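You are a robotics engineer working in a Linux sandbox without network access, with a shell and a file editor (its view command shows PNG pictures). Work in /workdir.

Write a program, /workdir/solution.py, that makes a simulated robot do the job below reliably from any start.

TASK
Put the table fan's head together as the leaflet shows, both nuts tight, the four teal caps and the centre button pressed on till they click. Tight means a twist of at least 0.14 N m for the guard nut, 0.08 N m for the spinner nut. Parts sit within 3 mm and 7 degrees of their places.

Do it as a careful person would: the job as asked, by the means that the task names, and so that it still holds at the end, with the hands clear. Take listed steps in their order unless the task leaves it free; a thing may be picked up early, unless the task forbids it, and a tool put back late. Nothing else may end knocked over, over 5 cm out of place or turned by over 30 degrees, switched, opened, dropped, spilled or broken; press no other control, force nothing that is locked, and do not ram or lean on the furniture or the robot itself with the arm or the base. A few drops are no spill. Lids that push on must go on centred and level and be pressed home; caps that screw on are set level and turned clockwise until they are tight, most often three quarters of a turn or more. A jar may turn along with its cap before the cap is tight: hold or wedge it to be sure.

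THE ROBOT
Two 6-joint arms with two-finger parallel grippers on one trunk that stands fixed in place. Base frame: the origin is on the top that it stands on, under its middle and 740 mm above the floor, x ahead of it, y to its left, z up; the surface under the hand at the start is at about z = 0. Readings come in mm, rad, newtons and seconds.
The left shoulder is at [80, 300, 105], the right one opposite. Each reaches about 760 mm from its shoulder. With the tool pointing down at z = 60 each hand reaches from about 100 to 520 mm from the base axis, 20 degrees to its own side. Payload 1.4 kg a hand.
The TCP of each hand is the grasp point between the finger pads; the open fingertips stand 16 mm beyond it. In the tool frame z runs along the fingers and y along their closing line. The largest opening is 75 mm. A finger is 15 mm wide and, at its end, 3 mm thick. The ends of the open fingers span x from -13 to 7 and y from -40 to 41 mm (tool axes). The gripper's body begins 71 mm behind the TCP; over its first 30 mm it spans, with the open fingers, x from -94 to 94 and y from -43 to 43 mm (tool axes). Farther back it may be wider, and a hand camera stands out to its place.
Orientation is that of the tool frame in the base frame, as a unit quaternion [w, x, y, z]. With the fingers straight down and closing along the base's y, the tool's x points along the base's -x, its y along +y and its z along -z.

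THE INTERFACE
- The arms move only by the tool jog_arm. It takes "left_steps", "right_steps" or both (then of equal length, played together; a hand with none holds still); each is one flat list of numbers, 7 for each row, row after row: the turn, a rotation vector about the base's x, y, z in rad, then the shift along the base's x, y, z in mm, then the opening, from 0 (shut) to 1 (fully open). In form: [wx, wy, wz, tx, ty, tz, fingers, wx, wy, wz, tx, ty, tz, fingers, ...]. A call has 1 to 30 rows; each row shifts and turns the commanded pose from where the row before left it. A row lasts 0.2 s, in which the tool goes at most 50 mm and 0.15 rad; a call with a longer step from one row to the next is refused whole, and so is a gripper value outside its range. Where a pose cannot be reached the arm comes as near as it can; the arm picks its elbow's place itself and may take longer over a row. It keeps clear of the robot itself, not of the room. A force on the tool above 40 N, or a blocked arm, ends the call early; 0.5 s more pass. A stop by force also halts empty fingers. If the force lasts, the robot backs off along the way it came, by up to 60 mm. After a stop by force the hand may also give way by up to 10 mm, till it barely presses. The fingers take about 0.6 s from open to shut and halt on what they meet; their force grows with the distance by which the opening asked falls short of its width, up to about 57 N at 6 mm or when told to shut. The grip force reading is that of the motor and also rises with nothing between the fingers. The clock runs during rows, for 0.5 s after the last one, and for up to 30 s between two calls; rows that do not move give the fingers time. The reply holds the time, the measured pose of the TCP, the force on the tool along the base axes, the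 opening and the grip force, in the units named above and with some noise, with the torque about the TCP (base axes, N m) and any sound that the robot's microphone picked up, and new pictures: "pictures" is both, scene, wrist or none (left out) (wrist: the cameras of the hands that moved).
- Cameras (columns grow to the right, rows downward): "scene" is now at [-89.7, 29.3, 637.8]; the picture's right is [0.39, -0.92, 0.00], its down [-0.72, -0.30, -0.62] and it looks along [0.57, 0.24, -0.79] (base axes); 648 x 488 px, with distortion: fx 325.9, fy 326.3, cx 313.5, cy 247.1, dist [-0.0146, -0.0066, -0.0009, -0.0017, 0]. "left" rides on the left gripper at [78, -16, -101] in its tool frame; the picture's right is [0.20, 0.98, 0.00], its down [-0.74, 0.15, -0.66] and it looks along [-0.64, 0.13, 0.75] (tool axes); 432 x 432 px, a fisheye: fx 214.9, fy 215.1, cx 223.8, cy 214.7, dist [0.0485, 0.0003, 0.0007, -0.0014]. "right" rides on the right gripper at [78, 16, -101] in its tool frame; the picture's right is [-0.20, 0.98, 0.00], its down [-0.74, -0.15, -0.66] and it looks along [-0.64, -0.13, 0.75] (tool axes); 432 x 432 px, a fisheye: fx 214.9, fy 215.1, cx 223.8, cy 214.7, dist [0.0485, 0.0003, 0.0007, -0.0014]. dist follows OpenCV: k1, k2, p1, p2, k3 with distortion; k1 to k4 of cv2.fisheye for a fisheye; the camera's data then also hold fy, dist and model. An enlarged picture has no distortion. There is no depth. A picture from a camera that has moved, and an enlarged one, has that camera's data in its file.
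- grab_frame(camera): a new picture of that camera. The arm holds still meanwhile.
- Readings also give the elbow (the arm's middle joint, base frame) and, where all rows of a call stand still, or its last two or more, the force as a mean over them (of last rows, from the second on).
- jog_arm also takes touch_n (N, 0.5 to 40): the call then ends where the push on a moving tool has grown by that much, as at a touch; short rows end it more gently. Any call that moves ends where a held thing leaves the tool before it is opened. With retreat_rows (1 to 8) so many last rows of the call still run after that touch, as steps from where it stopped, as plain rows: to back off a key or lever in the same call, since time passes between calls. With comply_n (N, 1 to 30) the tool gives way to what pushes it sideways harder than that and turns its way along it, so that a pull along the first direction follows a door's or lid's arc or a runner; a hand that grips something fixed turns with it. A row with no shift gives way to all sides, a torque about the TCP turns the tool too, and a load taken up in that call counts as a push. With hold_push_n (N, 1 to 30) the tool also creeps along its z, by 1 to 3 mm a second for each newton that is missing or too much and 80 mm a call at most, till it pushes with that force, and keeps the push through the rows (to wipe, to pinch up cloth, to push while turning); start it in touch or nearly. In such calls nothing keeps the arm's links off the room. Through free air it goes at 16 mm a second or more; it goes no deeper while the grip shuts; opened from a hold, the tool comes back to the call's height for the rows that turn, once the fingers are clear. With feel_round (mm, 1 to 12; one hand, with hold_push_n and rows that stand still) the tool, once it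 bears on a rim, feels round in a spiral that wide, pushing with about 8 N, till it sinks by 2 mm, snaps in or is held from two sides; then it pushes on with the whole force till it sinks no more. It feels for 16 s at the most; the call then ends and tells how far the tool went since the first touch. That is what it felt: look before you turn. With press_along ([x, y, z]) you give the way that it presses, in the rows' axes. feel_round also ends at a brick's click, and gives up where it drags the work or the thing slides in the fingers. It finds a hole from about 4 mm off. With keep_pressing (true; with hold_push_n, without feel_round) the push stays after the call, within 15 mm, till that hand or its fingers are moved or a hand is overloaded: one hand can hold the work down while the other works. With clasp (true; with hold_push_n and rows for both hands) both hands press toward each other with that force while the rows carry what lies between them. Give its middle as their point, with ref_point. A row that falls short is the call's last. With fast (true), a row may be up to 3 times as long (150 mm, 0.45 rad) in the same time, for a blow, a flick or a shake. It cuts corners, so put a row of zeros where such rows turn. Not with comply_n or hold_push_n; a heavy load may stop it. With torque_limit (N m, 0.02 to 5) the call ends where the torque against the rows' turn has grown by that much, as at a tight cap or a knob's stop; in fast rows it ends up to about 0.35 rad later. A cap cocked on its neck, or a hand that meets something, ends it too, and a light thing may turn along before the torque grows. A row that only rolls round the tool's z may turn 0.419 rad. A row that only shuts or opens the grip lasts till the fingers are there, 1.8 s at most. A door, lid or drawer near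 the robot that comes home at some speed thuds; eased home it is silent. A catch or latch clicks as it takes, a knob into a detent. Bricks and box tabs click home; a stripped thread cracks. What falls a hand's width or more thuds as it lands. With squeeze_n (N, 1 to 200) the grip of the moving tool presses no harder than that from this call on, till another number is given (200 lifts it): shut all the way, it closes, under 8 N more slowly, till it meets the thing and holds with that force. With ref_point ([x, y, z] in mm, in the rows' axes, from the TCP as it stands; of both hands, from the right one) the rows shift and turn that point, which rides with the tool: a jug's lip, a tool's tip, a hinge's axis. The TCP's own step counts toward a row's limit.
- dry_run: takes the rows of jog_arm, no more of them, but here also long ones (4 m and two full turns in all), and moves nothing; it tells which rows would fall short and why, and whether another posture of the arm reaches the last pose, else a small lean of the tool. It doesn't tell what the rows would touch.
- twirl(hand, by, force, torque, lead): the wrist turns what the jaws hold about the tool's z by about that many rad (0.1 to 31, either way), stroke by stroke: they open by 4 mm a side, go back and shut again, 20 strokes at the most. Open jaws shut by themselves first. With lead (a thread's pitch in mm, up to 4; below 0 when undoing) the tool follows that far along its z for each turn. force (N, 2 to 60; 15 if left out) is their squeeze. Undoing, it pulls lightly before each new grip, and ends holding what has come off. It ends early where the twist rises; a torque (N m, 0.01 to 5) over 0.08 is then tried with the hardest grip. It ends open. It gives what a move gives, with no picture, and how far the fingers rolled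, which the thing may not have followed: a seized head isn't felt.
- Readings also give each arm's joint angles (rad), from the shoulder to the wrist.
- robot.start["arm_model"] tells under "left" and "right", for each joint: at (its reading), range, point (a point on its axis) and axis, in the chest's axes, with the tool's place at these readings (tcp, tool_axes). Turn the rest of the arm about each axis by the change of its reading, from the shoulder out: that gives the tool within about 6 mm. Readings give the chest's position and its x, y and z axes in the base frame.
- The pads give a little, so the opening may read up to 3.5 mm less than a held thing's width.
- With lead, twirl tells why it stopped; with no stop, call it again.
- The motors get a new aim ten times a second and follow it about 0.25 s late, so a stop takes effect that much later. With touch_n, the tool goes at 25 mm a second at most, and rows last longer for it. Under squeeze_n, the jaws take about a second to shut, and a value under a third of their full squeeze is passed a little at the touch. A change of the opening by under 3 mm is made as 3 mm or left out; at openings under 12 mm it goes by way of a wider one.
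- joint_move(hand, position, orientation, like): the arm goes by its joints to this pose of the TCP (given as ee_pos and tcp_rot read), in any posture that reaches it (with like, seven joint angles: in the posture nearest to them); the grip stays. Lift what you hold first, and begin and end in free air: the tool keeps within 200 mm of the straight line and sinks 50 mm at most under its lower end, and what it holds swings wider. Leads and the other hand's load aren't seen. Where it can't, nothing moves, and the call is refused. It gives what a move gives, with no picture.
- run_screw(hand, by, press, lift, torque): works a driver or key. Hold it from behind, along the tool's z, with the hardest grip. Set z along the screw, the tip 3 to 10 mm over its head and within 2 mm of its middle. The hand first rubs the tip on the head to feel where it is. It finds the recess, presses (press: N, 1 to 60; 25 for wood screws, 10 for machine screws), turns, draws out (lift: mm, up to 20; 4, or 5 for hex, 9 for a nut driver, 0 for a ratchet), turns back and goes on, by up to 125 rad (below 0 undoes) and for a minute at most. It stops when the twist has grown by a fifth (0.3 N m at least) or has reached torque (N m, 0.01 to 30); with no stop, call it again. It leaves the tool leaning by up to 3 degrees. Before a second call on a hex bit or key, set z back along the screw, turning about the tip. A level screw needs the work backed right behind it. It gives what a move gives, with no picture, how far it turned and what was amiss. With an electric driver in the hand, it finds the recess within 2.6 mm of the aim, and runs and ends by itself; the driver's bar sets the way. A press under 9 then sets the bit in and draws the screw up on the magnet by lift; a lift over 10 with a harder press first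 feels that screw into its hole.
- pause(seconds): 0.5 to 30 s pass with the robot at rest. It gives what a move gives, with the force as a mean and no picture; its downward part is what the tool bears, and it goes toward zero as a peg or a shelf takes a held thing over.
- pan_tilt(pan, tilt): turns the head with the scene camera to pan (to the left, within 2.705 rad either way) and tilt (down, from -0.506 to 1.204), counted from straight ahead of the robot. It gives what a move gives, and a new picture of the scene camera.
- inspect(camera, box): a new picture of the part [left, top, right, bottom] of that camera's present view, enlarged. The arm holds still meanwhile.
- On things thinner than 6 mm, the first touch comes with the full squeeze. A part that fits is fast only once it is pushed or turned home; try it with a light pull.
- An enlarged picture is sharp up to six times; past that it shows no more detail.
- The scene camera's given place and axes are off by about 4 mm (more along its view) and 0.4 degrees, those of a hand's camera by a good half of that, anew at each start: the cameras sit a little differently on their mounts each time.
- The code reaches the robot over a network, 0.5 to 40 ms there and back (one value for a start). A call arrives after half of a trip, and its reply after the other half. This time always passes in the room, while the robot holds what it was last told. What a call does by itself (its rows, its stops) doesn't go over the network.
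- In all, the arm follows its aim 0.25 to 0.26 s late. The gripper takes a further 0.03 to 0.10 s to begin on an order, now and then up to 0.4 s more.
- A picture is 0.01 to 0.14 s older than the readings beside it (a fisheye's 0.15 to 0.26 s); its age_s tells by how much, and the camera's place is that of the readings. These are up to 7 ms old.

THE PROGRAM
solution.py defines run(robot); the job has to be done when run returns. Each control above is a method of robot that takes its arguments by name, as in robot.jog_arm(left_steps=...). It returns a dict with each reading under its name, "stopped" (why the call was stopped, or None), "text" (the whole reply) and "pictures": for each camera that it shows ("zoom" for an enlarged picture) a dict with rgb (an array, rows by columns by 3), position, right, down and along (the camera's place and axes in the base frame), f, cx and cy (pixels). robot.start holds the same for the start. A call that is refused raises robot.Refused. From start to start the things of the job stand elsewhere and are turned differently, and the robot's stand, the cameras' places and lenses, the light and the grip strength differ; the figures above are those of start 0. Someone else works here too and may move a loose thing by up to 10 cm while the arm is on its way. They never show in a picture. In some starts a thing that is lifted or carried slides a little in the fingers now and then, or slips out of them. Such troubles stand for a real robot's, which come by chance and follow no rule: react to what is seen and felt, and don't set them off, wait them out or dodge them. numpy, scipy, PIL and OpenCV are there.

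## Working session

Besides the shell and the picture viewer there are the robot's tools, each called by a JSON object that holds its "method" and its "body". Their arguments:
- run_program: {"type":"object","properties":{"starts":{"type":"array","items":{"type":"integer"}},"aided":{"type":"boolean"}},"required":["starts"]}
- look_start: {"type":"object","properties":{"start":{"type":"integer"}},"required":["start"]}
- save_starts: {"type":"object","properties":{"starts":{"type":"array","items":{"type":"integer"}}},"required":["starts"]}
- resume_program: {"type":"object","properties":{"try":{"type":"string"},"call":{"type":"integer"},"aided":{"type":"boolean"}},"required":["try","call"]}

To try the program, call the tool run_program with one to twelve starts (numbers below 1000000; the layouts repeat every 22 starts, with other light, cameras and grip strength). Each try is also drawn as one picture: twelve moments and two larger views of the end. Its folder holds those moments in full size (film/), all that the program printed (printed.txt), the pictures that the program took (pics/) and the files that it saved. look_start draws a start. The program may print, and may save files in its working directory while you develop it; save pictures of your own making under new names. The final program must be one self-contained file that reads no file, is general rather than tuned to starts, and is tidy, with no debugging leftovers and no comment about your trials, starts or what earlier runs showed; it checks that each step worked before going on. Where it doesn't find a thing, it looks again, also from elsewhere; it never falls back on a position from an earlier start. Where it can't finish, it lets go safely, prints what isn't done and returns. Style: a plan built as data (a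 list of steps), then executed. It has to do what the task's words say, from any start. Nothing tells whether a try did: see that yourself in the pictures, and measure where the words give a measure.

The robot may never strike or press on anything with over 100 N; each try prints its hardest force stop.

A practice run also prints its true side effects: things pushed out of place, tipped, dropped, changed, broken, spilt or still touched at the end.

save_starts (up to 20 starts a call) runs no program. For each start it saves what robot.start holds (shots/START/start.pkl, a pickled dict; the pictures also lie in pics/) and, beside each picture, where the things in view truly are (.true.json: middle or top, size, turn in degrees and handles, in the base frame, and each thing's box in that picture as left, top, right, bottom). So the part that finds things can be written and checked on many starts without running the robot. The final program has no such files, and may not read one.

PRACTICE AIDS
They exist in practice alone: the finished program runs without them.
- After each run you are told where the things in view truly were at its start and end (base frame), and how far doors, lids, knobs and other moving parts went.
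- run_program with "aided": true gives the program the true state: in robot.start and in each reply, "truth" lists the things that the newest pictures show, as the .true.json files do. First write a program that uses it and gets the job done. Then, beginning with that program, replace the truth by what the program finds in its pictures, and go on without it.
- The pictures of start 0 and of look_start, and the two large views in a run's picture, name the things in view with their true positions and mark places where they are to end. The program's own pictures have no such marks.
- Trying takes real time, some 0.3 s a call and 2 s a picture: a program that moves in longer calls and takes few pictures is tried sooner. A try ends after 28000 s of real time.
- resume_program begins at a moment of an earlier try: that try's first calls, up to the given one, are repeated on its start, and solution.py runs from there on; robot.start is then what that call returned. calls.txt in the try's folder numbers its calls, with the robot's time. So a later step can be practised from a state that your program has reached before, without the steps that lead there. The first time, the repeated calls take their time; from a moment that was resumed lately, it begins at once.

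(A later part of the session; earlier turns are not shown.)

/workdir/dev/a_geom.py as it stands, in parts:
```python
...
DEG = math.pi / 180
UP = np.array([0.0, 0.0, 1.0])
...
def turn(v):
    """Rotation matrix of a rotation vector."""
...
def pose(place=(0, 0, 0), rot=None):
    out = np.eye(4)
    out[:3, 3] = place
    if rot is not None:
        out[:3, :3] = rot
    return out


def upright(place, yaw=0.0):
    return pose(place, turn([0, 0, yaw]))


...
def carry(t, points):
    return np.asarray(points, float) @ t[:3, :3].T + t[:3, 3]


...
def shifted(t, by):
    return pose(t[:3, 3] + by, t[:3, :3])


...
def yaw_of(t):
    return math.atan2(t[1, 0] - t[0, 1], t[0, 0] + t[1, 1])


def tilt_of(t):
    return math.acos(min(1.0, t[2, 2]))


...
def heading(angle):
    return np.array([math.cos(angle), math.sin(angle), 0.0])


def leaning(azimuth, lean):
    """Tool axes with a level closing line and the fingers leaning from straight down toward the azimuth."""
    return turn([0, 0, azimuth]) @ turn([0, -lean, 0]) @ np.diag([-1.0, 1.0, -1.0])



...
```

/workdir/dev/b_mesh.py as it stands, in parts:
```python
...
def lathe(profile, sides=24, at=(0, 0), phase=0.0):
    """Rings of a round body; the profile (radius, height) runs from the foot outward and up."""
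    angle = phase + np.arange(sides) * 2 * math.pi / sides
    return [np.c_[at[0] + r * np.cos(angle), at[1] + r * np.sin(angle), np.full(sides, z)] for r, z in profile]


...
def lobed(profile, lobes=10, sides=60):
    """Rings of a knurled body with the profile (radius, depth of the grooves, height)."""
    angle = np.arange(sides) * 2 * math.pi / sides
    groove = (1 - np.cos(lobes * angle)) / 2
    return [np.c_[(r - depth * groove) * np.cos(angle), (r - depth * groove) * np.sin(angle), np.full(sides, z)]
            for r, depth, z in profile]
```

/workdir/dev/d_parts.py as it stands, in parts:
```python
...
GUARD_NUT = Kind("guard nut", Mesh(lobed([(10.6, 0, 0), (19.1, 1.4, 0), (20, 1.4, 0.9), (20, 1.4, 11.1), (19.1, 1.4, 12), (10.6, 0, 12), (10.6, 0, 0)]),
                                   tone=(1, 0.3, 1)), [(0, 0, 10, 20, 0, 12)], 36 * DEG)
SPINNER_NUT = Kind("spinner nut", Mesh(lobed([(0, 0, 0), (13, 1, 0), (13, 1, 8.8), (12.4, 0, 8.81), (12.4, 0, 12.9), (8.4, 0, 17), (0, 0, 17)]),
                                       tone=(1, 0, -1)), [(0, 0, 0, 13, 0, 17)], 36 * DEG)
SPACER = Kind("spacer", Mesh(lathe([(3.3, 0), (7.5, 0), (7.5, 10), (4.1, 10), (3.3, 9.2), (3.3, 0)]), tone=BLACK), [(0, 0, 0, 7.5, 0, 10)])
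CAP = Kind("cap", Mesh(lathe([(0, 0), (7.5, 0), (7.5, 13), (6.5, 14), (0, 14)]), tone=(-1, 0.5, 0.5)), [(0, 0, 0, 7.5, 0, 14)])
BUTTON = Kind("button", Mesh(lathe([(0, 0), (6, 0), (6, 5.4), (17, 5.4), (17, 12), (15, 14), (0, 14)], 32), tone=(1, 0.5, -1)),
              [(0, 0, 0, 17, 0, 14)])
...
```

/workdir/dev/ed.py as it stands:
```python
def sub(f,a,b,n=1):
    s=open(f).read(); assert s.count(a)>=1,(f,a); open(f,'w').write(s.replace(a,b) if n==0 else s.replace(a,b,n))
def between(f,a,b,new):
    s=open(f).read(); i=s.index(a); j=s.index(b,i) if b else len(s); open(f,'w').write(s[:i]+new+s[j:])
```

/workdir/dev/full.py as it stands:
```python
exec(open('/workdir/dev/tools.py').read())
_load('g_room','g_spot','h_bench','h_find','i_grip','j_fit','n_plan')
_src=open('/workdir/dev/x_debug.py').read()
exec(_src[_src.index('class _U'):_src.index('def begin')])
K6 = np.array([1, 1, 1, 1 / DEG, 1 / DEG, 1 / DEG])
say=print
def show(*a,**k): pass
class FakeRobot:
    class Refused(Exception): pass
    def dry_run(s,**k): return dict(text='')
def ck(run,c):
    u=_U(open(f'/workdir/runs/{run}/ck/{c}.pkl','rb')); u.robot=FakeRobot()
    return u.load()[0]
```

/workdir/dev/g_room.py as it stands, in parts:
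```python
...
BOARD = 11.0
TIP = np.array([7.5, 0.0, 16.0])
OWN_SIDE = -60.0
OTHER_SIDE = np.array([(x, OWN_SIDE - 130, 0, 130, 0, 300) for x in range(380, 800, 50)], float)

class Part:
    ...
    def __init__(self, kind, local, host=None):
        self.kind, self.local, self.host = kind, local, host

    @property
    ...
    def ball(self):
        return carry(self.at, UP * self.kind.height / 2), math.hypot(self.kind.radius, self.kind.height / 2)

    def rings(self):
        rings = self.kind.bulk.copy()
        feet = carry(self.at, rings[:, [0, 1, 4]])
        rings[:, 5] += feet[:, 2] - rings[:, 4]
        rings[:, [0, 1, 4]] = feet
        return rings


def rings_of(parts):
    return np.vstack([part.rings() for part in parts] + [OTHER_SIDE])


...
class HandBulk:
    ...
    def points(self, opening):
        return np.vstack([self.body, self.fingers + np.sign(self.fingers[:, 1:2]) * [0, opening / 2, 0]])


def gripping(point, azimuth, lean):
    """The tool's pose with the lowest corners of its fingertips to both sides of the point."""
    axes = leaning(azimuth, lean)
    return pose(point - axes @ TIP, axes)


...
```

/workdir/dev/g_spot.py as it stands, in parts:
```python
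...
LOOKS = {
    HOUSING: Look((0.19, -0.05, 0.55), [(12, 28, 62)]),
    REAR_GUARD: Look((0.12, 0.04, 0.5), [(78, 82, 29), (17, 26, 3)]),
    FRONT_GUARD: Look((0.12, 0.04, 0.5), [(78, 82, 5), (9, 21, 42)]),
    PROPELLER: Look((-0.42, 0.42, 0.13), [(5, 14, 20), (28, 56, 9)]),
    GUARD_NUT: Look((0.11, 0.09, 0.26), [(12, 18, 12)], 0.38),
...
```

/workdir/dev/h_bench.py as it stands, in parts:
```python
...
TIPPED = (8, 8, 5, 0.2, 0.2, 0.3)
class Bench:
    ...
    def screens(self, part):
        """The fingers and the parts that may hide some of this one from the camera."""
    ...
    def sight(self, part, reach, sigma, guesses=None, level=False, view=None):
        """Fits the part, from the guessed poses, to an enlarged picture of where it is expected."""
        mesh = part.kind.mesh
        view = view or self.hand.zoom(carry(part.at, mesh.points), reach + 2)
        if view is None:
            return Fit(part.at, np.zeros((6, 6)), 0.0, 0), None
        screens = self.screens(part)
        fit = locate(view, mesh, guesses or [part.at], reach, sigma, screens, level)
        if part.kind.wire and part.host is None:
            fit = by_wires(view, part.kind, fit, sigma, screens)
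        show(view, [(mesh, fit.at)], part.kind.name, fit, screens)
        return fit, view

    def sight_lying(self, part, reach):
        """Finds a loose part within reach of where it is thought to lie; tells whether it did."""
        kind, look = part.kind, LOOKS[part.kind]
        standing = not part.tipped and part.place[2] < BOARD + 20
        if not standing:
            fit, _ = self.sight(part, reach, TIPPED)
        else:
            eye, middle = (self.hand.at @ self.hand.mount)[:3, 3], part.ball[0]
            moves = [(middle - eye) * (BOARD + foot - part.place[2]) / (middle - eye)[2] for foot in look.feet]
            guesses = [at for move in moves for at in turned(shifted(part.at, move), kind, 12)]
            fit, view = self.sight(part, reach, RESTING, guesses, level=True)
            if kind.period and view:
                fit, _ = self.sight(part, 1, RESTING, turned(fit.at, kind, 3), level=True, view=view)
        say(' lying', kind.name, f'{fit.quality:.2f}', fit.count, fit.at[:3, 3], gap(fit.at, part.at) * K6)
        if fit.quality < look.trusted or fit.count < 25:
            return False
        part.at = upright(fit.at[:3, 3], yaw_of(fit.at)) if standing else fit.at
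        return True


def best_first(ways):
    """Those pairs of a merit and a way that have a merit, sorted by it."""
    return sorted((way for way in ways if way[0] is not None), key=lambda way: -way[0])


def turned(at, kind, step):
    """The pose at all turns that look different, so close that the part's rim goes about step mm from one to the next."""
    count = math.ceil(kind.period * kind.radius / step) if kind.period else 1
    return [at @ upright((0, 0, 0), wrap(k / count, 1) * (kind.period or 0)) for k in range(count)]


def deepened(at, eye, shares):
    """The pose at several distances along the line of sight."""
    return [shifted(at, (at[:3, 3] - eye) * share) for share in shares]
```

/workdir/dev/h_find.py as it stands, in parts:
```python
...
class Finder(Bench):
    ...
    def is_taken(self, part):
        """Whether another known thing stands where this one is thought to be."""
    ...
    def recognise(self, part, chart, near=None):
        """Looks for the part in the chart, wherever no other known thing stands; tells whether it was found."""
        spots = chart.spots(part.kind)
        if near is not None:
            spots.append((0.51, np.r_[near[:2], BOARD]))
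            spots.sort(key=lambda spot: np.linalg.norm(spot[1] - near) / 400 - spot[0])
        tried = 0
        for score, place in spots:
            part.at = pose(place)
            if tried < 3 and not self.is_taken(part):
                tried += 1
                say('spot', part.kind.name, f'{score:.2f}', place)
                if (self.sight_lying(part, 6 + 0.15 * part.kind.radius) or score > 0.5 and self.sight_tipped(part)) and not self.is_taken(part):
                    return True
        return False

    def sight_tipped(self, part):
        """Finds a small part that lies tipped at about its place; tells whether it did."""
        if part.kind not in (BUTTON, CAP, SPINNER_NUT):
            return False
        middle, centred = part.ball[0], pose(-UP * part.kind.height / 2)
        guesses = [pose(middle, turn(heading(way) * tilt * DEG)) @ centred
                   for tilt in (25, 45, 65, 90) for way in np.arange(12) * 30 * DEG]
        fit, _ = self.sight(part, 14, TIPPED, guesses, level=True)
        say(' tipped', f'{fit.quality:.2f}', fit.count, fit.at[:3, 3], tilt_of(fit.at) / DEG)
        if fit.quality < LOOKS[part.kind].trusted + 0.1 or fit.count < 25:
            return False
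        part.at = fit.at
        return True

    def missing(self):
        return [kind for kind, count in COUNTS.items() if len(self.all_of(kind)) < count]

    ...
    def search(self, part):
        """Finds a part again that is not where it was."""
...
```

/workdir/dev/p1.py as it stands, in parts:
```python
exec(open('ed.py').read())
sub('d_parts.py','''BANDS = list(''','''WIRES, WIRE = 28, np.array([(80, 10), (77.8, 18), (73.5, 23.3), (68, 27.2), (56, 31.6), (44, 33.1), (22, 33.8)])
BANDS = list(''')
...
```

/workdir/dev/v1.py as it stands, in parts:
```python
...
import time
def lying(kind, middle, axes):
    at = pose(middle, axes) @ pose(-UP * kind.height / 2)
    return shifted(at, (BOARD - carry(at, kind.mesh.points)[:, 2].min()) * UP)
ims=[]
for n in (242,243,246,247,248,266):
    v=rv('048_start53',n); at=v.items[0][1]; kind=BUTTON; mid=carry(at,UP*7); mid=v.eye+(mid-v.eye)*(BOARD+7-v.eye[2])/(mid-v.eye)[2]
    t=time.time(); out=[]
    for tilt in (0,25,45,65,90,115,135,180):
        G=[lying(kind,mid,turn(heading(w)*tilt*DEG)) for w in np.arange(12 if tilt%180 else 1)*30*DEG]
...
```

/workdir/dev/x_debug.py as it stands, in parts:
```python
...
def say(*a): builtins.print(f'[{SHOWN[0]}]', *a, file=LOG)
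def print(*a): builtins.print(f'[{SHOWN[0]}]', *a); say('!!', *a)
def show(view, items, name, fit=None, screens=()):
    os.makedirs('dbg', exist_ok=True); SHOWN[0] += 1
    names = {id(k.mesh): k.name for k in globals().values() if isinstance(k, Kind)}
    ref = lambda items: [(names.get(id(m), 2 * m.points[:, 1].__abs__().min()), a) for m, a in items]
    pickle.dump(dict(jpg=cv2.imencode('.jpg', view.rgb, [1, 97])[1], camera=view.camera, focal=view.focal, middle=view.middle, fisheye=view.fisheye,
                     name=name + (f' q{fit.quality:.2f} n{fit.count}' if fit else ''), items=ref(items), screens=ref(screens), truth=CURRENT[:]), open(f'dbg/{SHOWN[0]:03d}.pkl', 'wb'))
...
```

View /workdir/pics/m.png

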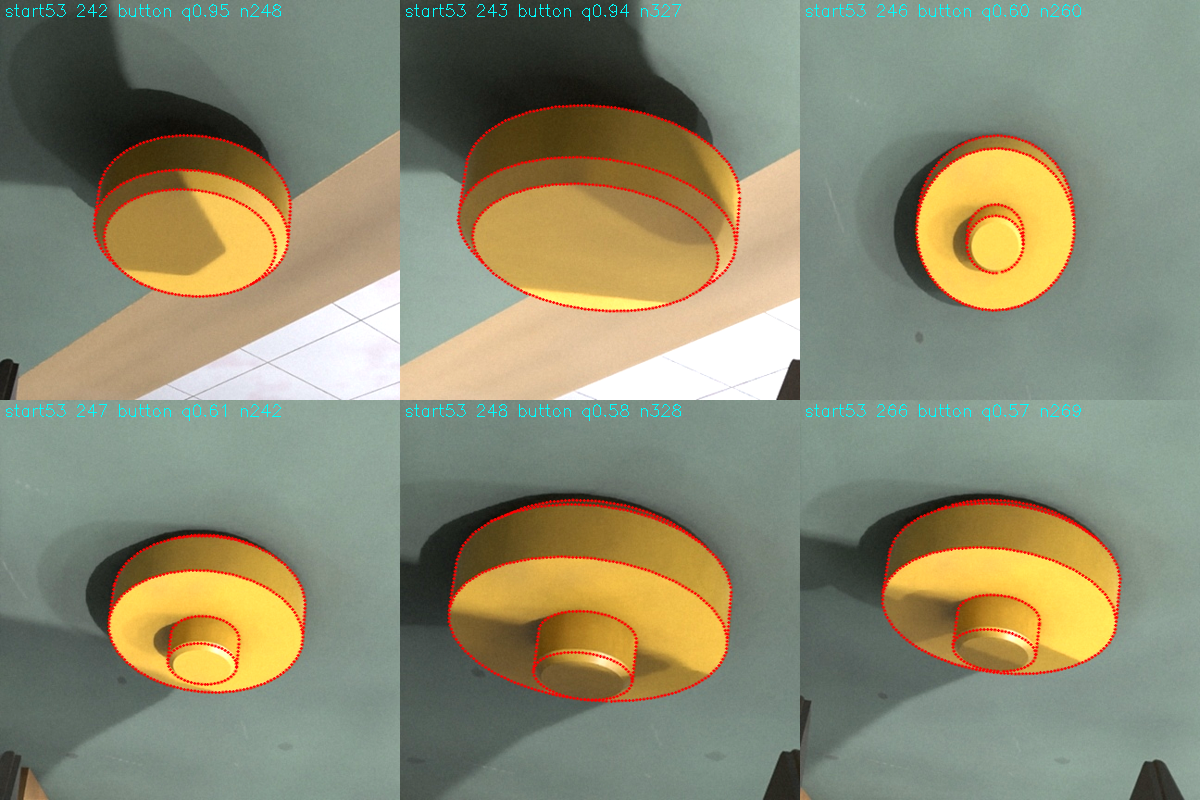

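```bash
cd /workdir/runs; grep -v 'stops so far' 048_start2/log.txt | sed -n '/== press the centre/,$p' | cut -c1-190 | head -48; ls 048_start2 048_start2/film; grep -E ' lying' 048_start2/log.txt | head -14 | cut -c1-100
```

```text
[270] == press the centre button on call 891 t1272 wall2038 cpu158
[270] way button merit 35.2 [-38.87 33.00] elbow 2.65 z 7.5
[271]  lying button 0.94 246 [252.14 269.46 13.07] [0.58 -0.68 0.95 0.18 -0.39 0.52]
[272]  lying button 0.91 322 [252.60 268.86 13.07] [0.46 -0.60 0.00 0.04 -0.26 0.17]
[272]  down t1295 tip [252.49 268.89 20.82] az-39.0 lean33.0 w47.9 g0.1 F [2.30 4.20 0.70] M [-0.16 0.17 -0.57]
[272]  shut t1296 tip [252.05 268.57 19.79] az-39.1 lean33.0 w32.8 g21.6 F [0.91 3.19 0.35] M [-0.21 -0.11 -0.44]
[273]  held 0.89 [0.15 -0.60 0.45 -0.92 0.30 -0.32] 32.8
[273] bring [-24.35 32.68] [0.40 0.61 0.93 1.11 1.53 -0.09]
[273] detour [-1.06, -0.44, -0.44, -0.44, -0.44, 0.52, 0.52, 0.52]
[273] tight travel
[273] !! press the centre button on: no free way for the hand
[273] == press the centre button on call 923 t1297 wall2067 cpu160
[273] bring [-24.35 32.68] [0.40 0.61 0.93 1.11 1.53 -0.09]
[273] detour [-1.3, -0.44, -0.44, -0.44, -0.44, 0.24, 0.24, 0.24]
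[273] tight travel
[273] !! press the centre button on: no free way for the hand
[273] == press the centre button on call 938 t1300 wall2082 cpu161
[273] aside button [252.75 268.26 13.52] [384.00 272.00 11.00]
[273] bring [-4.94 32.68] [0.06 -0.06 2.33 0.39 1.54 -0.09]
[274]  held 0.92 [-0.15 0.04 -0.01 0.13 1.86 -0.04] 32.8
[274]  put t1323 tip [383.01 272.37 18.71] az-5.0 lean34.8 w32.8 g20.8 F [0.70 -0.10 1.80] M [-0.01 0.01 -0.04]
[274]  open t1324 tip [382.45 272.83 17.77] az-4.9 lean34.5 w47.5 g0.1 F [0.19 0.33 0.52] M [-0.01 0.02 -0.01]
[275]  lying button 0.91 269 [383.85 272.68 13.78] [0.03 0.04 1.32 0.10 -0.02 0.03]
[275] way button merit 36.0 [-4.82 33.00] elbow 2.33 z 7.5
[276]  lying button 0.97 246 [382.69 273.52 12.80] [-1.16 0.84 -0.98 0.18 -0.18 0.59]
[277]  lying button 0.92 320 [383.13 273.55 12.73] [0.44 0.02 -0.07 0.23 -0.13 -0.08]
[277]  down t1336 tip [383.40 273.30 19.72] az-4.8 lean33.1 w47.5 g0.0 F [0.40 -0.60 -0.60] M [-0.01 0.01 0.00]
[277]  shut t1337 tip [382.60 273.80 20.01] az-4.8 lean33.1 w32.8 g22.5 F [-0.33 0.01 -0.07] M [-0.01 0.00 -0.01]
[278]  held 0.87 [1.14 0.94 0.26 2.76 -0.47 0.27] 32.8
[278] bring [-24.35 32.88] [0.38 0.60 0.95 1.10 1.47 -0.08]
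[279]  held 0.82 [-0.01 0.03 0.03 0.02 -0.04 0.03] 32.8
[280]  host 0.62 [-0.21 0.29 -0.32 -0.03 0.18 0.03]
[280]  miss [-1.20 -0.45 7.58 0.21 -0.13 -0.00]
[281]  held 0.84 [-0.11 0.05 0.03 0.01 0.05 0.30] 32.8
[282]  host 0.60 [-0.01 -0.16 -0.54 -0.02 0.01 -0.01]
[282]  miss [1.02 0.75 4.18 0.17 0.21 -0.00]
[283]  held 0.82 [0.01 -0.02 -0.01 -0.04 0.02 0.04] 32.8
[284]  host 0.59 [-0.41 -0.70 -0.32 -0.13 0.03 -0.05]
[284]  miss [0.28 0.56 2.34 -0.18 -0.03 0.00]
[285]  held 0.86 [-0.03 0.01 0.01 -0.01 0.05 0.16] 32.8
[286]  host 0.58 [0.21 -0.57 -0.46 -0.14 -0.46 0.06]
[286]  over [-0.00 0.06 0.92] yaw 19.2 t1367 tip [519.92 90.90 151.05] az-24.5 lean32.7 w32.8 g22.2 F [1.48 -0.32 2.20] M [0.03 0.02 -0.03]
[286]  push 7.0 t1371 tip [519.96 92.09 150.05] az-24.3 lean32.3 w32.8 g22.0 F [0.10 0.40 7.47] M [-0.03 0.01 0.01]
[286]  push 9.0 t1372 tip [519.73 91.77 149.69] az-24.4 lean32.4 w32.8 g22.2 F [-1.06 0.53 8.88] M [-0.03 -0.02 0.03]
[286]  push 11.0 t1374 tip [519.79 91.97 148.43] az-24.4 lean32.4 w32.8 g22.2 F [-1.17 0.49 10.34] M [0.03 -0.11 0.02]
[286]  open t1378 tip [520.61 90.11 151.43] az-24.4 lean32.9 w47.9 g0.0 F [0.84 -0.42 0.43] M [0.01 0.00 0.02]
[286] == take the hand clear call 1005 t1379 wall2216 cpu170
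[287] !! The fan's head is put together.
048_start2:
calls.txt
ck
dbg
film
film.png
log.txt
pics
printed.txt
solution.py

048_start2/film:
00_0s.png
01_48s.png
02_85s.png
03_144s.png
04_204s.png
05_320s.png
06_459s.png
07_673s.png
08_794s.png
09_985s.png
10_1150s.png
11_1383s.png
[16]  lying rear guard 0.69 608 [785.44 65.51 9.94] [1.44 -0.49 -1.06 0.07 -0.08 -1.81]
[18]  lying propeller 0.76 357 [656.75 259.61 12.32] [0.75 1.61 1.32 0.22 0.07 37.14]
[20]  lying guard nut 0.47 384 [490.86 189.11 8.40] [-1.14 -0.89 -2.60 -0.30 -0.05 -9.23]
[21]  lying cap 0.91 179 [489.25 267.22 12.18] [-0.75 1.22 1.18 0.11 0.01 1.69]
[22]  lying ring stand 0.07 109 [728.57 306.74 10.68] [-3.43 -1.26 -0.32 0.02 -0.01 2.15]
[23]  lying spacer 0.88 133 [550.92 250.37 19.22] [-1.08 0.37 0.22 0.05 -0.07 4.34]
[26]  lying front guard 0.68 616 [270.11 80.97 11.39] [0.11 0.97 0.39 -0.14 -0.14 -1.92]
[28]  lying spinner nut 0.81 242 [414.04 117.63 11.57] [2.04 1.63 0.57 -0.01 0.19 12.81]
[29]  lying cap 0.88 121 [371.06 236.82 11.40] [1.06 0.82 0.40 -0.01 -0.02 1.48]
[30]  lying cap 0.89 123 [329.89 199.26 11.77] [-0.11 1.26 0.77 -0.01 0.00 -2.71]
[31]  lying cap 0.87 114 [338.87 260.76 11.62] [0.87 0.76 0.62 0.03 0.01 -2.74]
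[33]  lying button 0.88 225 [251.55 270.14 12.12] [1.55 0.14 1.12 -0.00 -0.09 3.25]
[34]  lying ring stand 0.53 168 [270.72 238.32 11.56] [0.72 0.32 0.56 0.01 -0.11 -2.38]
[37]  lying guard nut 0.70 372 [493.55 187.47 10.45] [2.69 -1.64 2.05 0.03 -0.45 -0.18]
```

```bash
cd /workdir/dev; cat > v2.py <<'EOF'
exec(open('/workdir/dev/full.py').read())
import re
b=ck('048_start2',891)
print(b.arm.pivots)
rows=[]
for f in sorted(glob.glob('/workdir/runs/04[678]_*/log.txt')):
    for l in open(f):
        m=re.search(r' (down|put) t\d+ tip \[(.*?)\] az(\S+) lean(\S+) w(\S+).* F \[(.*?)\] M \[(.*?)\]',l)
        if m:
            tip=np.array(m[2].split(),float); az,ln=float(m[3]),float(m[4]); F=np.array(m[6].split(),float); M=np.array(m[7].split(),float)
            P=carry(gripping(tip,az*DEG,ln*DEG),b.bulk.points(float(m[5])))
            d=np.hypot(P[:,0]-60,P[:,1]-300); d[P[:,2]>150]=999; k=d.argmin()
            if d[k]<125: rows.append((d[k],f[14:26],m[1],tip.round(),az,ln,P[k].round(),F,M))
for r in sorted(rows,key=lambda r:r[0]): print(f'{r[0]:.0f}',*r[1:])
EOF
python v2.py; sed -n '/^891 /,/^905 /p' ../runs/048_start2/calls.txt | cut -c1-80
```

```text
[[ 60.2 300.   64.1]
 [ 80.2 299.9 105. ]
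 [195.6 299.2 342.5]
 [447.  297.7 362.7]
 [485.2 297.4 288.1]
 [445.1 297.6 253.5]]
45 047_start27/ down [173. 257.  16.] 8.7 33.2 [104. 292. 108.] [ 1.4 -0.6  0. ] [-0.02  0.04  0.01]
48 047_start40/ down [223. 272.  18.] -38.8 33.3 [ 92. 337.  97.] [ 0.8 -0.1  0.2] [ 0.    0.02 -0.02]
51 046_start11/ down [232. 305.  18.] 16.2 33.1 [ 90. 260.  73.] [0.2 0.9 0.5] [-0.01  0.02  0.  ]
52 048_start55/ down [232. 305.  19.] 16.9 33.2 [ 90. 258.  73.] [ 0.4 -0.4  0.5] [0.02 0.04 0.  ]
55 047_start29/ down [235. 289.  17.] -33.4 32.9 [ 93. 344.  72.] [0. 0. 0.] [-0.01  0.02  0.  ]
56 046_start15/ down [184. 255.  17.] 8.9 33.0 [115. 290. 109.] [ 0.7 -0.8  0. ] [-0.01  0.01  0.  ]
57 046_start8/l down [233. 250.  18.] -45.2 33.0 [106. 333.  73.] [-0.1  0.5  0.5] [-0.01  0.    0.  ]
65 048_start45/ down [164. 114.  47.] -61.3 32.8 [ 89. 242. 102.] [-0.7 -0.3  0. ] [-0.02 -0.03  0.01]
66 047_start23/ down [164. 113.  48.] -61.0 33.0 [ 88. 241. 103.] [-0.3  0.7 -0.1] [ 0.03  0.01 -0.02]
66 048_start23/ down [165. 113.  49.] -60.9 33.4 [ 89. 241. 103.] [ 0.2 -0.5  0. ] [-0.02  0.02 -0.01]
67 046_start12/ down [255. 302.  18.] 15.3 33.0 [113. 259.  73.] [ 2.1 -0.4  0.2] [-0.04  0.01 -0.01]
67 048_start56/ down [254. 302.  18.] 15.6 33.0 [112. 258.  73.] [-0.6  0.1  0. ] [0.01 0.   0.02]
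68 048_start2/l down [252. 269.  21.] -39.0 33.0 [117. 338.  76.] [2.3 4.2 0.7] [-0.16  0.17 -0.57]
69 048_start48/ down [224. 188.  19.] -63.8 33.3 [129. 308.  73.] [ 0.3  1.  -0.1] [0.03 0.01 0.  ]
70 048_start28/ down [247. 235.  21.] -4.0 33.1 [ 98. 242.  76.] [ 0.8  0.5 -0.3] [-0.06 -0.02  0.02]
70 048_start56/ down [155. 100.  48.] -79.9 33.1 [ 97. 240. 102.] [ 0.5  0.2 -0.2] [ 0.02 -0.02  0.02]
71 046_start12/ down [155.  99.  47.] -79.8 33.0 [ 97. 240. 102.] [1.3 0.5 0.2] [ 0.04  0.01 -0.01]
71 047_start26/ down [224. 188.  20.] -64.4 33.0 [131. 308.  75.] [ 0.7  0.  -1. ] [ 0.04 -0.03 -0.02]
73 048_start55/ down [181. 114.  48.] -57.1 33.2 [ 97. 237. 103.] [-0.4  0.   0.3] [ 0.   -0.01  0.  ]
73 046_start11/ down [181. 114.  49.] -56.9 33.1 [ 97. 236. 103.] [ 0.5 -0.2  0.2] [0.   0.   0.02]
75 047_start40/ down [170. 105.  48.] -61.0 33.1 [ 94. 233. 102.] [ 0.1 -0.4 -0.1] [-0.01  0.    0.  ]
77 048_start23/ down [186. 197.  18.] -10.1 32.9 [ 58. 224. 105.] [ 0.4 -0.2  0.1] [ 0.04  0.01 -0.03]
77 047_start39/ down [190. 204.  18.] -6.8 33.1 [ 61. 223. 104.] [0.7 0.1 0.1] [-0.02  0.01 -0.03]
77 048_start63/ down [222. 309.  18.] 33.1 33.2 [110. 241. 104.] [-0.1 -0.1 -0.6] [-0.01  0.04 -0.03]
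78 048_start53/ down [222. 294.  17.] 28.0 32.9 [105. 236. 104.] [0.2 0.3 0.2] [-0.01 -0.01  0.01]
79 047_start31/ down [223. 294.  19.] 27.9 33.1 [106. 236. 105.] [ 0.9 -0.1 -0.1] [ 0.01  0.01 -0.05]
82 046_start10/ down [216. 233.  17.] 6.7 33.0 [ 85. 222. 104.] [0.2 0.4 0.8] [ 0.01  0.   -0.01]
83 048_start23/ down [298. 267.  20.] -7.8 47.1 [141. 284.  36.] [-0.1 -0.4  0.4] [-0.03  0.   -0.02]
85 046_start16/ down [259. 215.  19.] -8.0 32.9 [111. 232.  74.] [0.1 0.2 0.5] [ 0.   -0.02  0.01]
85 048_start16/ down [260. 215.  17.] -8.4 32.9 [112. 233.  73.] [ 0.  -0.4 -0.6] [ 0.01  0.01 -0.01]
86 048_start45/ down [222. 258.  18.] -59.2 33.2 [133. 345.  78.] [-0.2 -0.8  0.3] [ 0.02 -0.01  0.01]
86 046_start0/l down [227. 241.  19.] 9.7 33.3 [ 97. 223. 105.] [ 0.9  0.6 -0.2] [ 0.02 -0.02 -0.04]
86 046_start11/ down [289. 248.  18.] -12.9 32.6 [143. 278.  74.] [-0.4 -0.2  0.3] [ 0.04 -0.04  0.01]
87 048_start55/ down [290. 248.  20.] -12.7 32.9 [144. 277.  75.] [-0.9  0.2 -0.4] [-0.04 -0.02 -0.05]
87 048_start36/ down [175.  95.  19.] -60.7 33.1 [ 99. 222.  73.] [-0.5  0.8  1. ] [ 0.    0.   -0.01]
87 046_start12/ down [155. 102.  48.] -49.7 32.9 [ 55. 213. 103.] [-0.4  0.6 -0.2] [-0.01  0.02 -0.01]
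88 047_start27/ down [287. 221.  13.] -19.1 37.2 [142. 267.  57.] [-0.3  0.3 -1.6] [-0.01  0.03 -0.01]
90 047_start13/ down [198. 321.   8.] 90.0 8.0 [149. 310.  81.] [-0.7 -0.3  0.7] [ 0.04 -0.02  0.05]
91 048_start45/ down [298. 266.  20.] -8.4 33.0 [150. 284.  74.] [ 0.5  0.3 -0.4] [-0.01  0.    0.01]
93 047_start31/ down [189.  95.  48.] -58.0 33.2 [107. 220. 103.] [0.3 0.  0.4] [ 0.    0.01 -0.02]
94 046_start8/l down [299. 257.  18.] -10.4 33.1 [152. 280.  73.] [-0.1  0.   0.9] [ 0.02 -0.02  0.04]
97 048_start48/ down [274. 180.  20.] -29.1 33.2 [142. 249.  74.] [-0.2  0.2  0.1] [-0.01 -0.02 -0.01]
99 047_start26/ down [276. 179.  21.] -29.1 33.1 [144. 248.  76.] [1.  0.7 0. ] [-0.02  0.02  0.  ]
100 047_start31/ down [303. 248.  19.] -12.2 33.1 [157. 275.  73.] [-0.2 -0.1  0.5] [0.01 0.01 0.  ]
101 046_start3/l down [293. 211.  18.] -21.4 33.0 [153. 261.  73.] [ 0.2  0.  -0.5] [-0.01 -0.02 -0.01]
102 046_start13/ down [199. 108.  47.] -40.0 33.2 [ 83. 200. 101.] [-0.5  0.1  0.9] [0.01 0.   0.01]
103 048_start47/ down [295. 210.  19.] -21.1 33.2 [155. 259.  73.] [ 0.5  0.7 -0.1] [ 0.08 -0.01  0.02]
105 047_start13/ down [200. 106.  47.] -39.4 32.9 [ 82. 197. 102.] [ 0.   0.4 -0.4] [0.   0.03 0.02]
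105 046_start17/ down [305. 235.  17.] -15.1 32.8 [161. 270.  72.] [-0.6 -0.2 -0.2] [ 0.04 -0.01 -0.01]
106 048_start53/ down [189.  97.  48.] -43.0 33.2 [ 77. 195. 102.] [ 0.  -1.1 -0.3] [ 0.   -0.04  0.01]
106 047_start36/ down [318. 242.  20.] -12.3 49.0 [163. 271.  58.] [ 0.9  0.5 -0.4] [ 0.03  0.   -0.01]
107 048_start45/ down [300. 202.  12.] -22.4 37.0 [157. 256.  56.] [-0.7  0.2 -0.9] [ 0.   -0.02 -0.01]
107 047_start39/ down [307. 235.  21.] -15.0 33.1 [163. 269.  76.] [ 0.6 -0.2  0.2] [ 0.   -0.03 -0.05]
107 048_start23/ down [300. 202.  13.] -22.4 36.9 [158. 256.  58.] [ 0.5  0.  -0.5] [0.   0.02 0.02]
107 047_start23/ down [300. 202.  12.] -22.1 36.6 [158. 256.  58.] [-0.2  0.9 -0.5] [ 0.   -0.01  0.  ]
109 046_start16/ down [314. 258.  18.] -9.6 33.1 [166. 278.  72.] [0.2 0.1 1. ] [ 0.04  0.02 -0.02]
109 048_start16/ down [314. 256.  20.] -9.5 33.2 [167. 277.  75.] [0.1 0.2 0.4] [-0.03  0.04  0.  ]
110 046_start10/ down [318. 274.  17.] -5.6 32.8 [169. 285.  72.] [ 0.6 -0.1 -0.8] [-0.01  0.01  0.  ]
111 048_start28/ down [316. 253.  22.] -10.4 33.3 [168. 276.  76.] [-0.2 -0.3 -0.1] [ 0.01 -0.02 -0.01]
113 048_start36/ down [319. 242.  21.] -12.8 37.1 [169. 272.  65.] [-0.2 -0.6  0.3] [ 0.01  0.02 -0.02]
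113 046_start15/ down [301. 197.  18.] -23.6 32.9 [163. 253.  73.] [-0.2 -0.1 -0.3] [ 0.    0.03 -0.01]
116 046_start15/ down [321. 261.  17.] -8.5 32.8 [174. 279.  73.] [0.  0.8 0.6] [ 0.   -0.01 -0.01]
117 047_start29/ down [333. 261.  18.] -8.1 48.8 [176. 280.  56.] [-0.7 -0.9  0.5] [-0.05 -0.02 -0.02]
119 046_start7/l down [236.  99.  48.] -49.1 32.8 [136. 208. 103.] [ 0.3 -0.1  0.7] [ 0.01 -0.03  0.01]
119 047_start29/ down [237.  99.  48.] -48.9 33.0 [136. 209. 102.] [-0.3  0.  -0.8] [ 0.01 -0.02  0.03]
120 047_start40/ down [314. 215.  20.] -18.5 32.8 [172. 258.  76.] [-0.9  0.5 -0.9] [0.   0.01 0.01]
123 048_start28/ down [186. 117.  49.] -25.2 33.1 [ 50. 177. 104.] [-0.7 -0.5  0.7] [ 0.02 -0.01 -0.01]
891 1272.2 s jog_arm
892 1273.1 s dry_run
893 1273.1 s dry_run
894 1275.4 s jog_arm
895 1276.4 s pause
896 1276.4 s inspect
897 1278.5 s jog_arm
898 1280.4 s jog_arm
899 1282.3 s jog_arm
900 1284.2 s jog_arm
901 1286.1 s jog_arm
902 1288.0 s jog_arm
903 1289.9 s jog_arm
904 1289.9 s inspect
905 1291.9 s jog_arm
```

View /workdir/runs/048_start2/film/11_1383s.png

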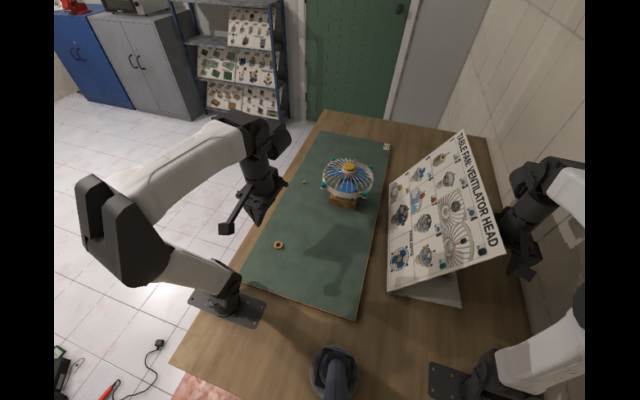

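```bash
cd /workdir/dev; mkdir -p old048; cp [a-n]_*.py old048/; cat > /tmp/e1.py <<'EOF'
exec(open('ed.py').read())
# meshes
sub('d_parts.py','lathe([(0, 0), (6, 0), (6, 5.4), (17, 5.4)','lathe([(0, 0), (5, 0), (6, 1), (6, 5.4), (17, 5.4)')
sub('d_parts.py','lathe([(0, 0), (7.5, 0), (7.5, 13)','lathe([(0, 11), (3, 11), (3, 0), (7.5, 0), (7.5, 13)')
sub('d_parts.py','lobed([(0, 0, 0), (13, 1, 0),','lobed([(0, 0, 12), (3.3, 0, 12), (3.3, 0, 0), (13, 1, 0),')
# room
sub('g_room.py','''TIP = np.array([7.5, 0.0, 16.0])
OWN_SIDE = -60.0
OTHER_SIDE = np.array([(x, OWN_SIDE - 130, 0, 130, 0, 300) for x in range(380, 800, 50)], float)''',
'''TIP, PAD = np.array([7.5, 0.0, 16.0]), np.array([1.5, 0.0, 13.5])
OWN_SIDE = -60.0
OTHER_SIDE = np.array([(x, OWN_SIDE - 130, 0, 130, 0, 300) for x in range(380, 800, 50)], float)
SHOULDER = np.array([60, 300, 0, 75, 0, 150], float)''')
sub('g_room.py','''        self.kind, self.local, self.host = kind, local, host
''','''        self.kind, self.local, self.host, self.fallen = kind, local, host, False
''')
sub('g_room.py','''        rings = self.kind.bulk.copy()
''','''        if self.tipped:
            points, middle = carry(self.at, self.kind.mesh.points), self.ball[0][:2]
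            return np.array([(*middle, 0, np.linalg.norm(points[:, :2] - middle, axis=1).max(), 0, points[:, 2].max())])
        rings = self.kind.bulk.copy()
''')
sub('g_room.py','''def rings_of(parts):
    return np.vstack([part.rings() for part in parts] + [OTHER_SIDE])''','''def lying(kind, middle, axes):
    """The pose of a thing with these axes that lies on the board under the point."""
    at = pose(middle, axes) @ pose(-UP * kind.height / 2)
    return shifted(at, (BOARD - carry(at, kind.mesh.points)[:, 2].min()) * UP)


def rings_of(parts):
    return np.vstack([part.rings() for part in parts] + [OTHER_SIDE, SHOULDER])''')
sub('g_room.py','''def gripping(point, azimuth, lean):
    """The tool's pose with the lowest corners of its fingertips to both sides of the point."""
    axes = leaning(azimuth, lean)
    return pose(point - axes @ TIP, axes)''','''def gripping(point, azimuth, lean, by=TIP):
    """The tool's pose with the lowest corners of its fingertips, or their pads, to both sides of the point."""
    axes = leaning(azimuth, lean)
    return pose(point - axes @ by, axes)''')
# sight
sub('h_bench.py','''        kind, look = part.kind, LOOKS[part.kind]
        standing =''','''        if part.fallen:
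            return self.sight_fallen(part, max(reach, 8))
        kind, look = part.kind, LOOKS[part.kind]
        standing =''')
sub('h_bench.py','''        part.at = upright(fit.at[:3, 3], yaw_of(fit.at)) if standing else fit.at
        return True
''','''        part.at = upright(fit.at[:3, 3], yaw_of(fit.at)) if standing else fit.at
        return True

    def sight_fallen(self, part, reach, doubt=0.0):
        """Finds a small part that may lie in any way within reach of its place; tells whether it did."""
        kind, middle, view, fits = part.kind, part.ball[0], None, []
        for tilt in (0, 25, 45, 65, 90, 115, 135, 180)[:5 if kind in (SPACER, GUARD_NUT) else None]:
            axes = [turn(heading(way) * tilt * DEG) for way in np.arange(16 if tilt % 180 else 1) * 22.5 * DEG]
            guesses = [at for rot in axes for at in turned(lying(kind, middle, rot), kind, 4)]
            fit, view = self.sight(part, reach, TIPPED, guesses, level=True, view=view)
            fits.append(fit)
        fit = max(fits, key=lambda found: found.quality)
        say(' fallen', kind.name, [f'{tilt_of(f.at) / DEG:.0f}:{f.quality:.2f}' for f in fits], fit.count, fit.at[:3, 3])
        if view: show(view, [(kind.mesh, fit.at)], 'fallen ' + kind.name, fit, self.screens(part))
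        if fit.quality < LOOKS[kind].trusted + doubt or fit.count < 25:
            return False
        at = fit.at
        if kind in (SPACER, GUARD_NUT) and at[2, 2] < 0:
            at = at @ pose(kind.height * UP, turn([math.pi, 0, 0]))
        part.at = at if tilt_of(at) > 10 * DEG else upright(at[:3, 3], yaw_of(at))
        return True
''')
sub('h_bench.py','''        screens = self.screens(part)
        fit = locate''','''        screens, fresh = self.screens(part), not view.edge_maps
        fit = locate''')
sub('h_bench.py','''        show(view, [(mesh, fit.at)], part.kind.name, fit, screens)''','''        if fresh or not part.fallen: show(view, [(mesh, fit.at)], part.kind.name, fit, screens)''')
between('h_find.py','    def sight_tipped','    def missing','')
sub('h_find.py','''                if (self.sight_lying(part, 6 + 0.15 * part.kind.radius) or score > 0.5 and self.sight_tipped(part)) and not self.is_taken(part):
                    return True''','''                found = self.sight_lying(part, 14 if part.fallen else 6 + 0.15 * part.kind.radius)
                if not found and score > 0.5 and part.kind in (BUTTON, CAP, SPINNER_NUT) and not part.fallen:
                    found = self.sight_fallen(part, 14, 0.1)
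                if found and not self.is_taken(part):
                    return True''')
EOF
cat ed.py; python /tmp/e1.py; grep -n "def missing" -B4 h_find.py
```

```text
def sub(f,a,b,n=1):
    s=open(f).read(); assert s.count(a)>=1,(f,a); open(f,'w').write(s.replace(a,b) if n==0 else s.replace(a,b,n))
def between(f,a,b,new):
    s=open(f).read(); i=s.index(a); j=s.index(b,i) if b else len(s); open(f,'w').write(s[:i]+new+s[j:])
114-                if found and not self.is_taken(part):
115-                    return True
116-        return False
117-
118:    def missing(self):
```

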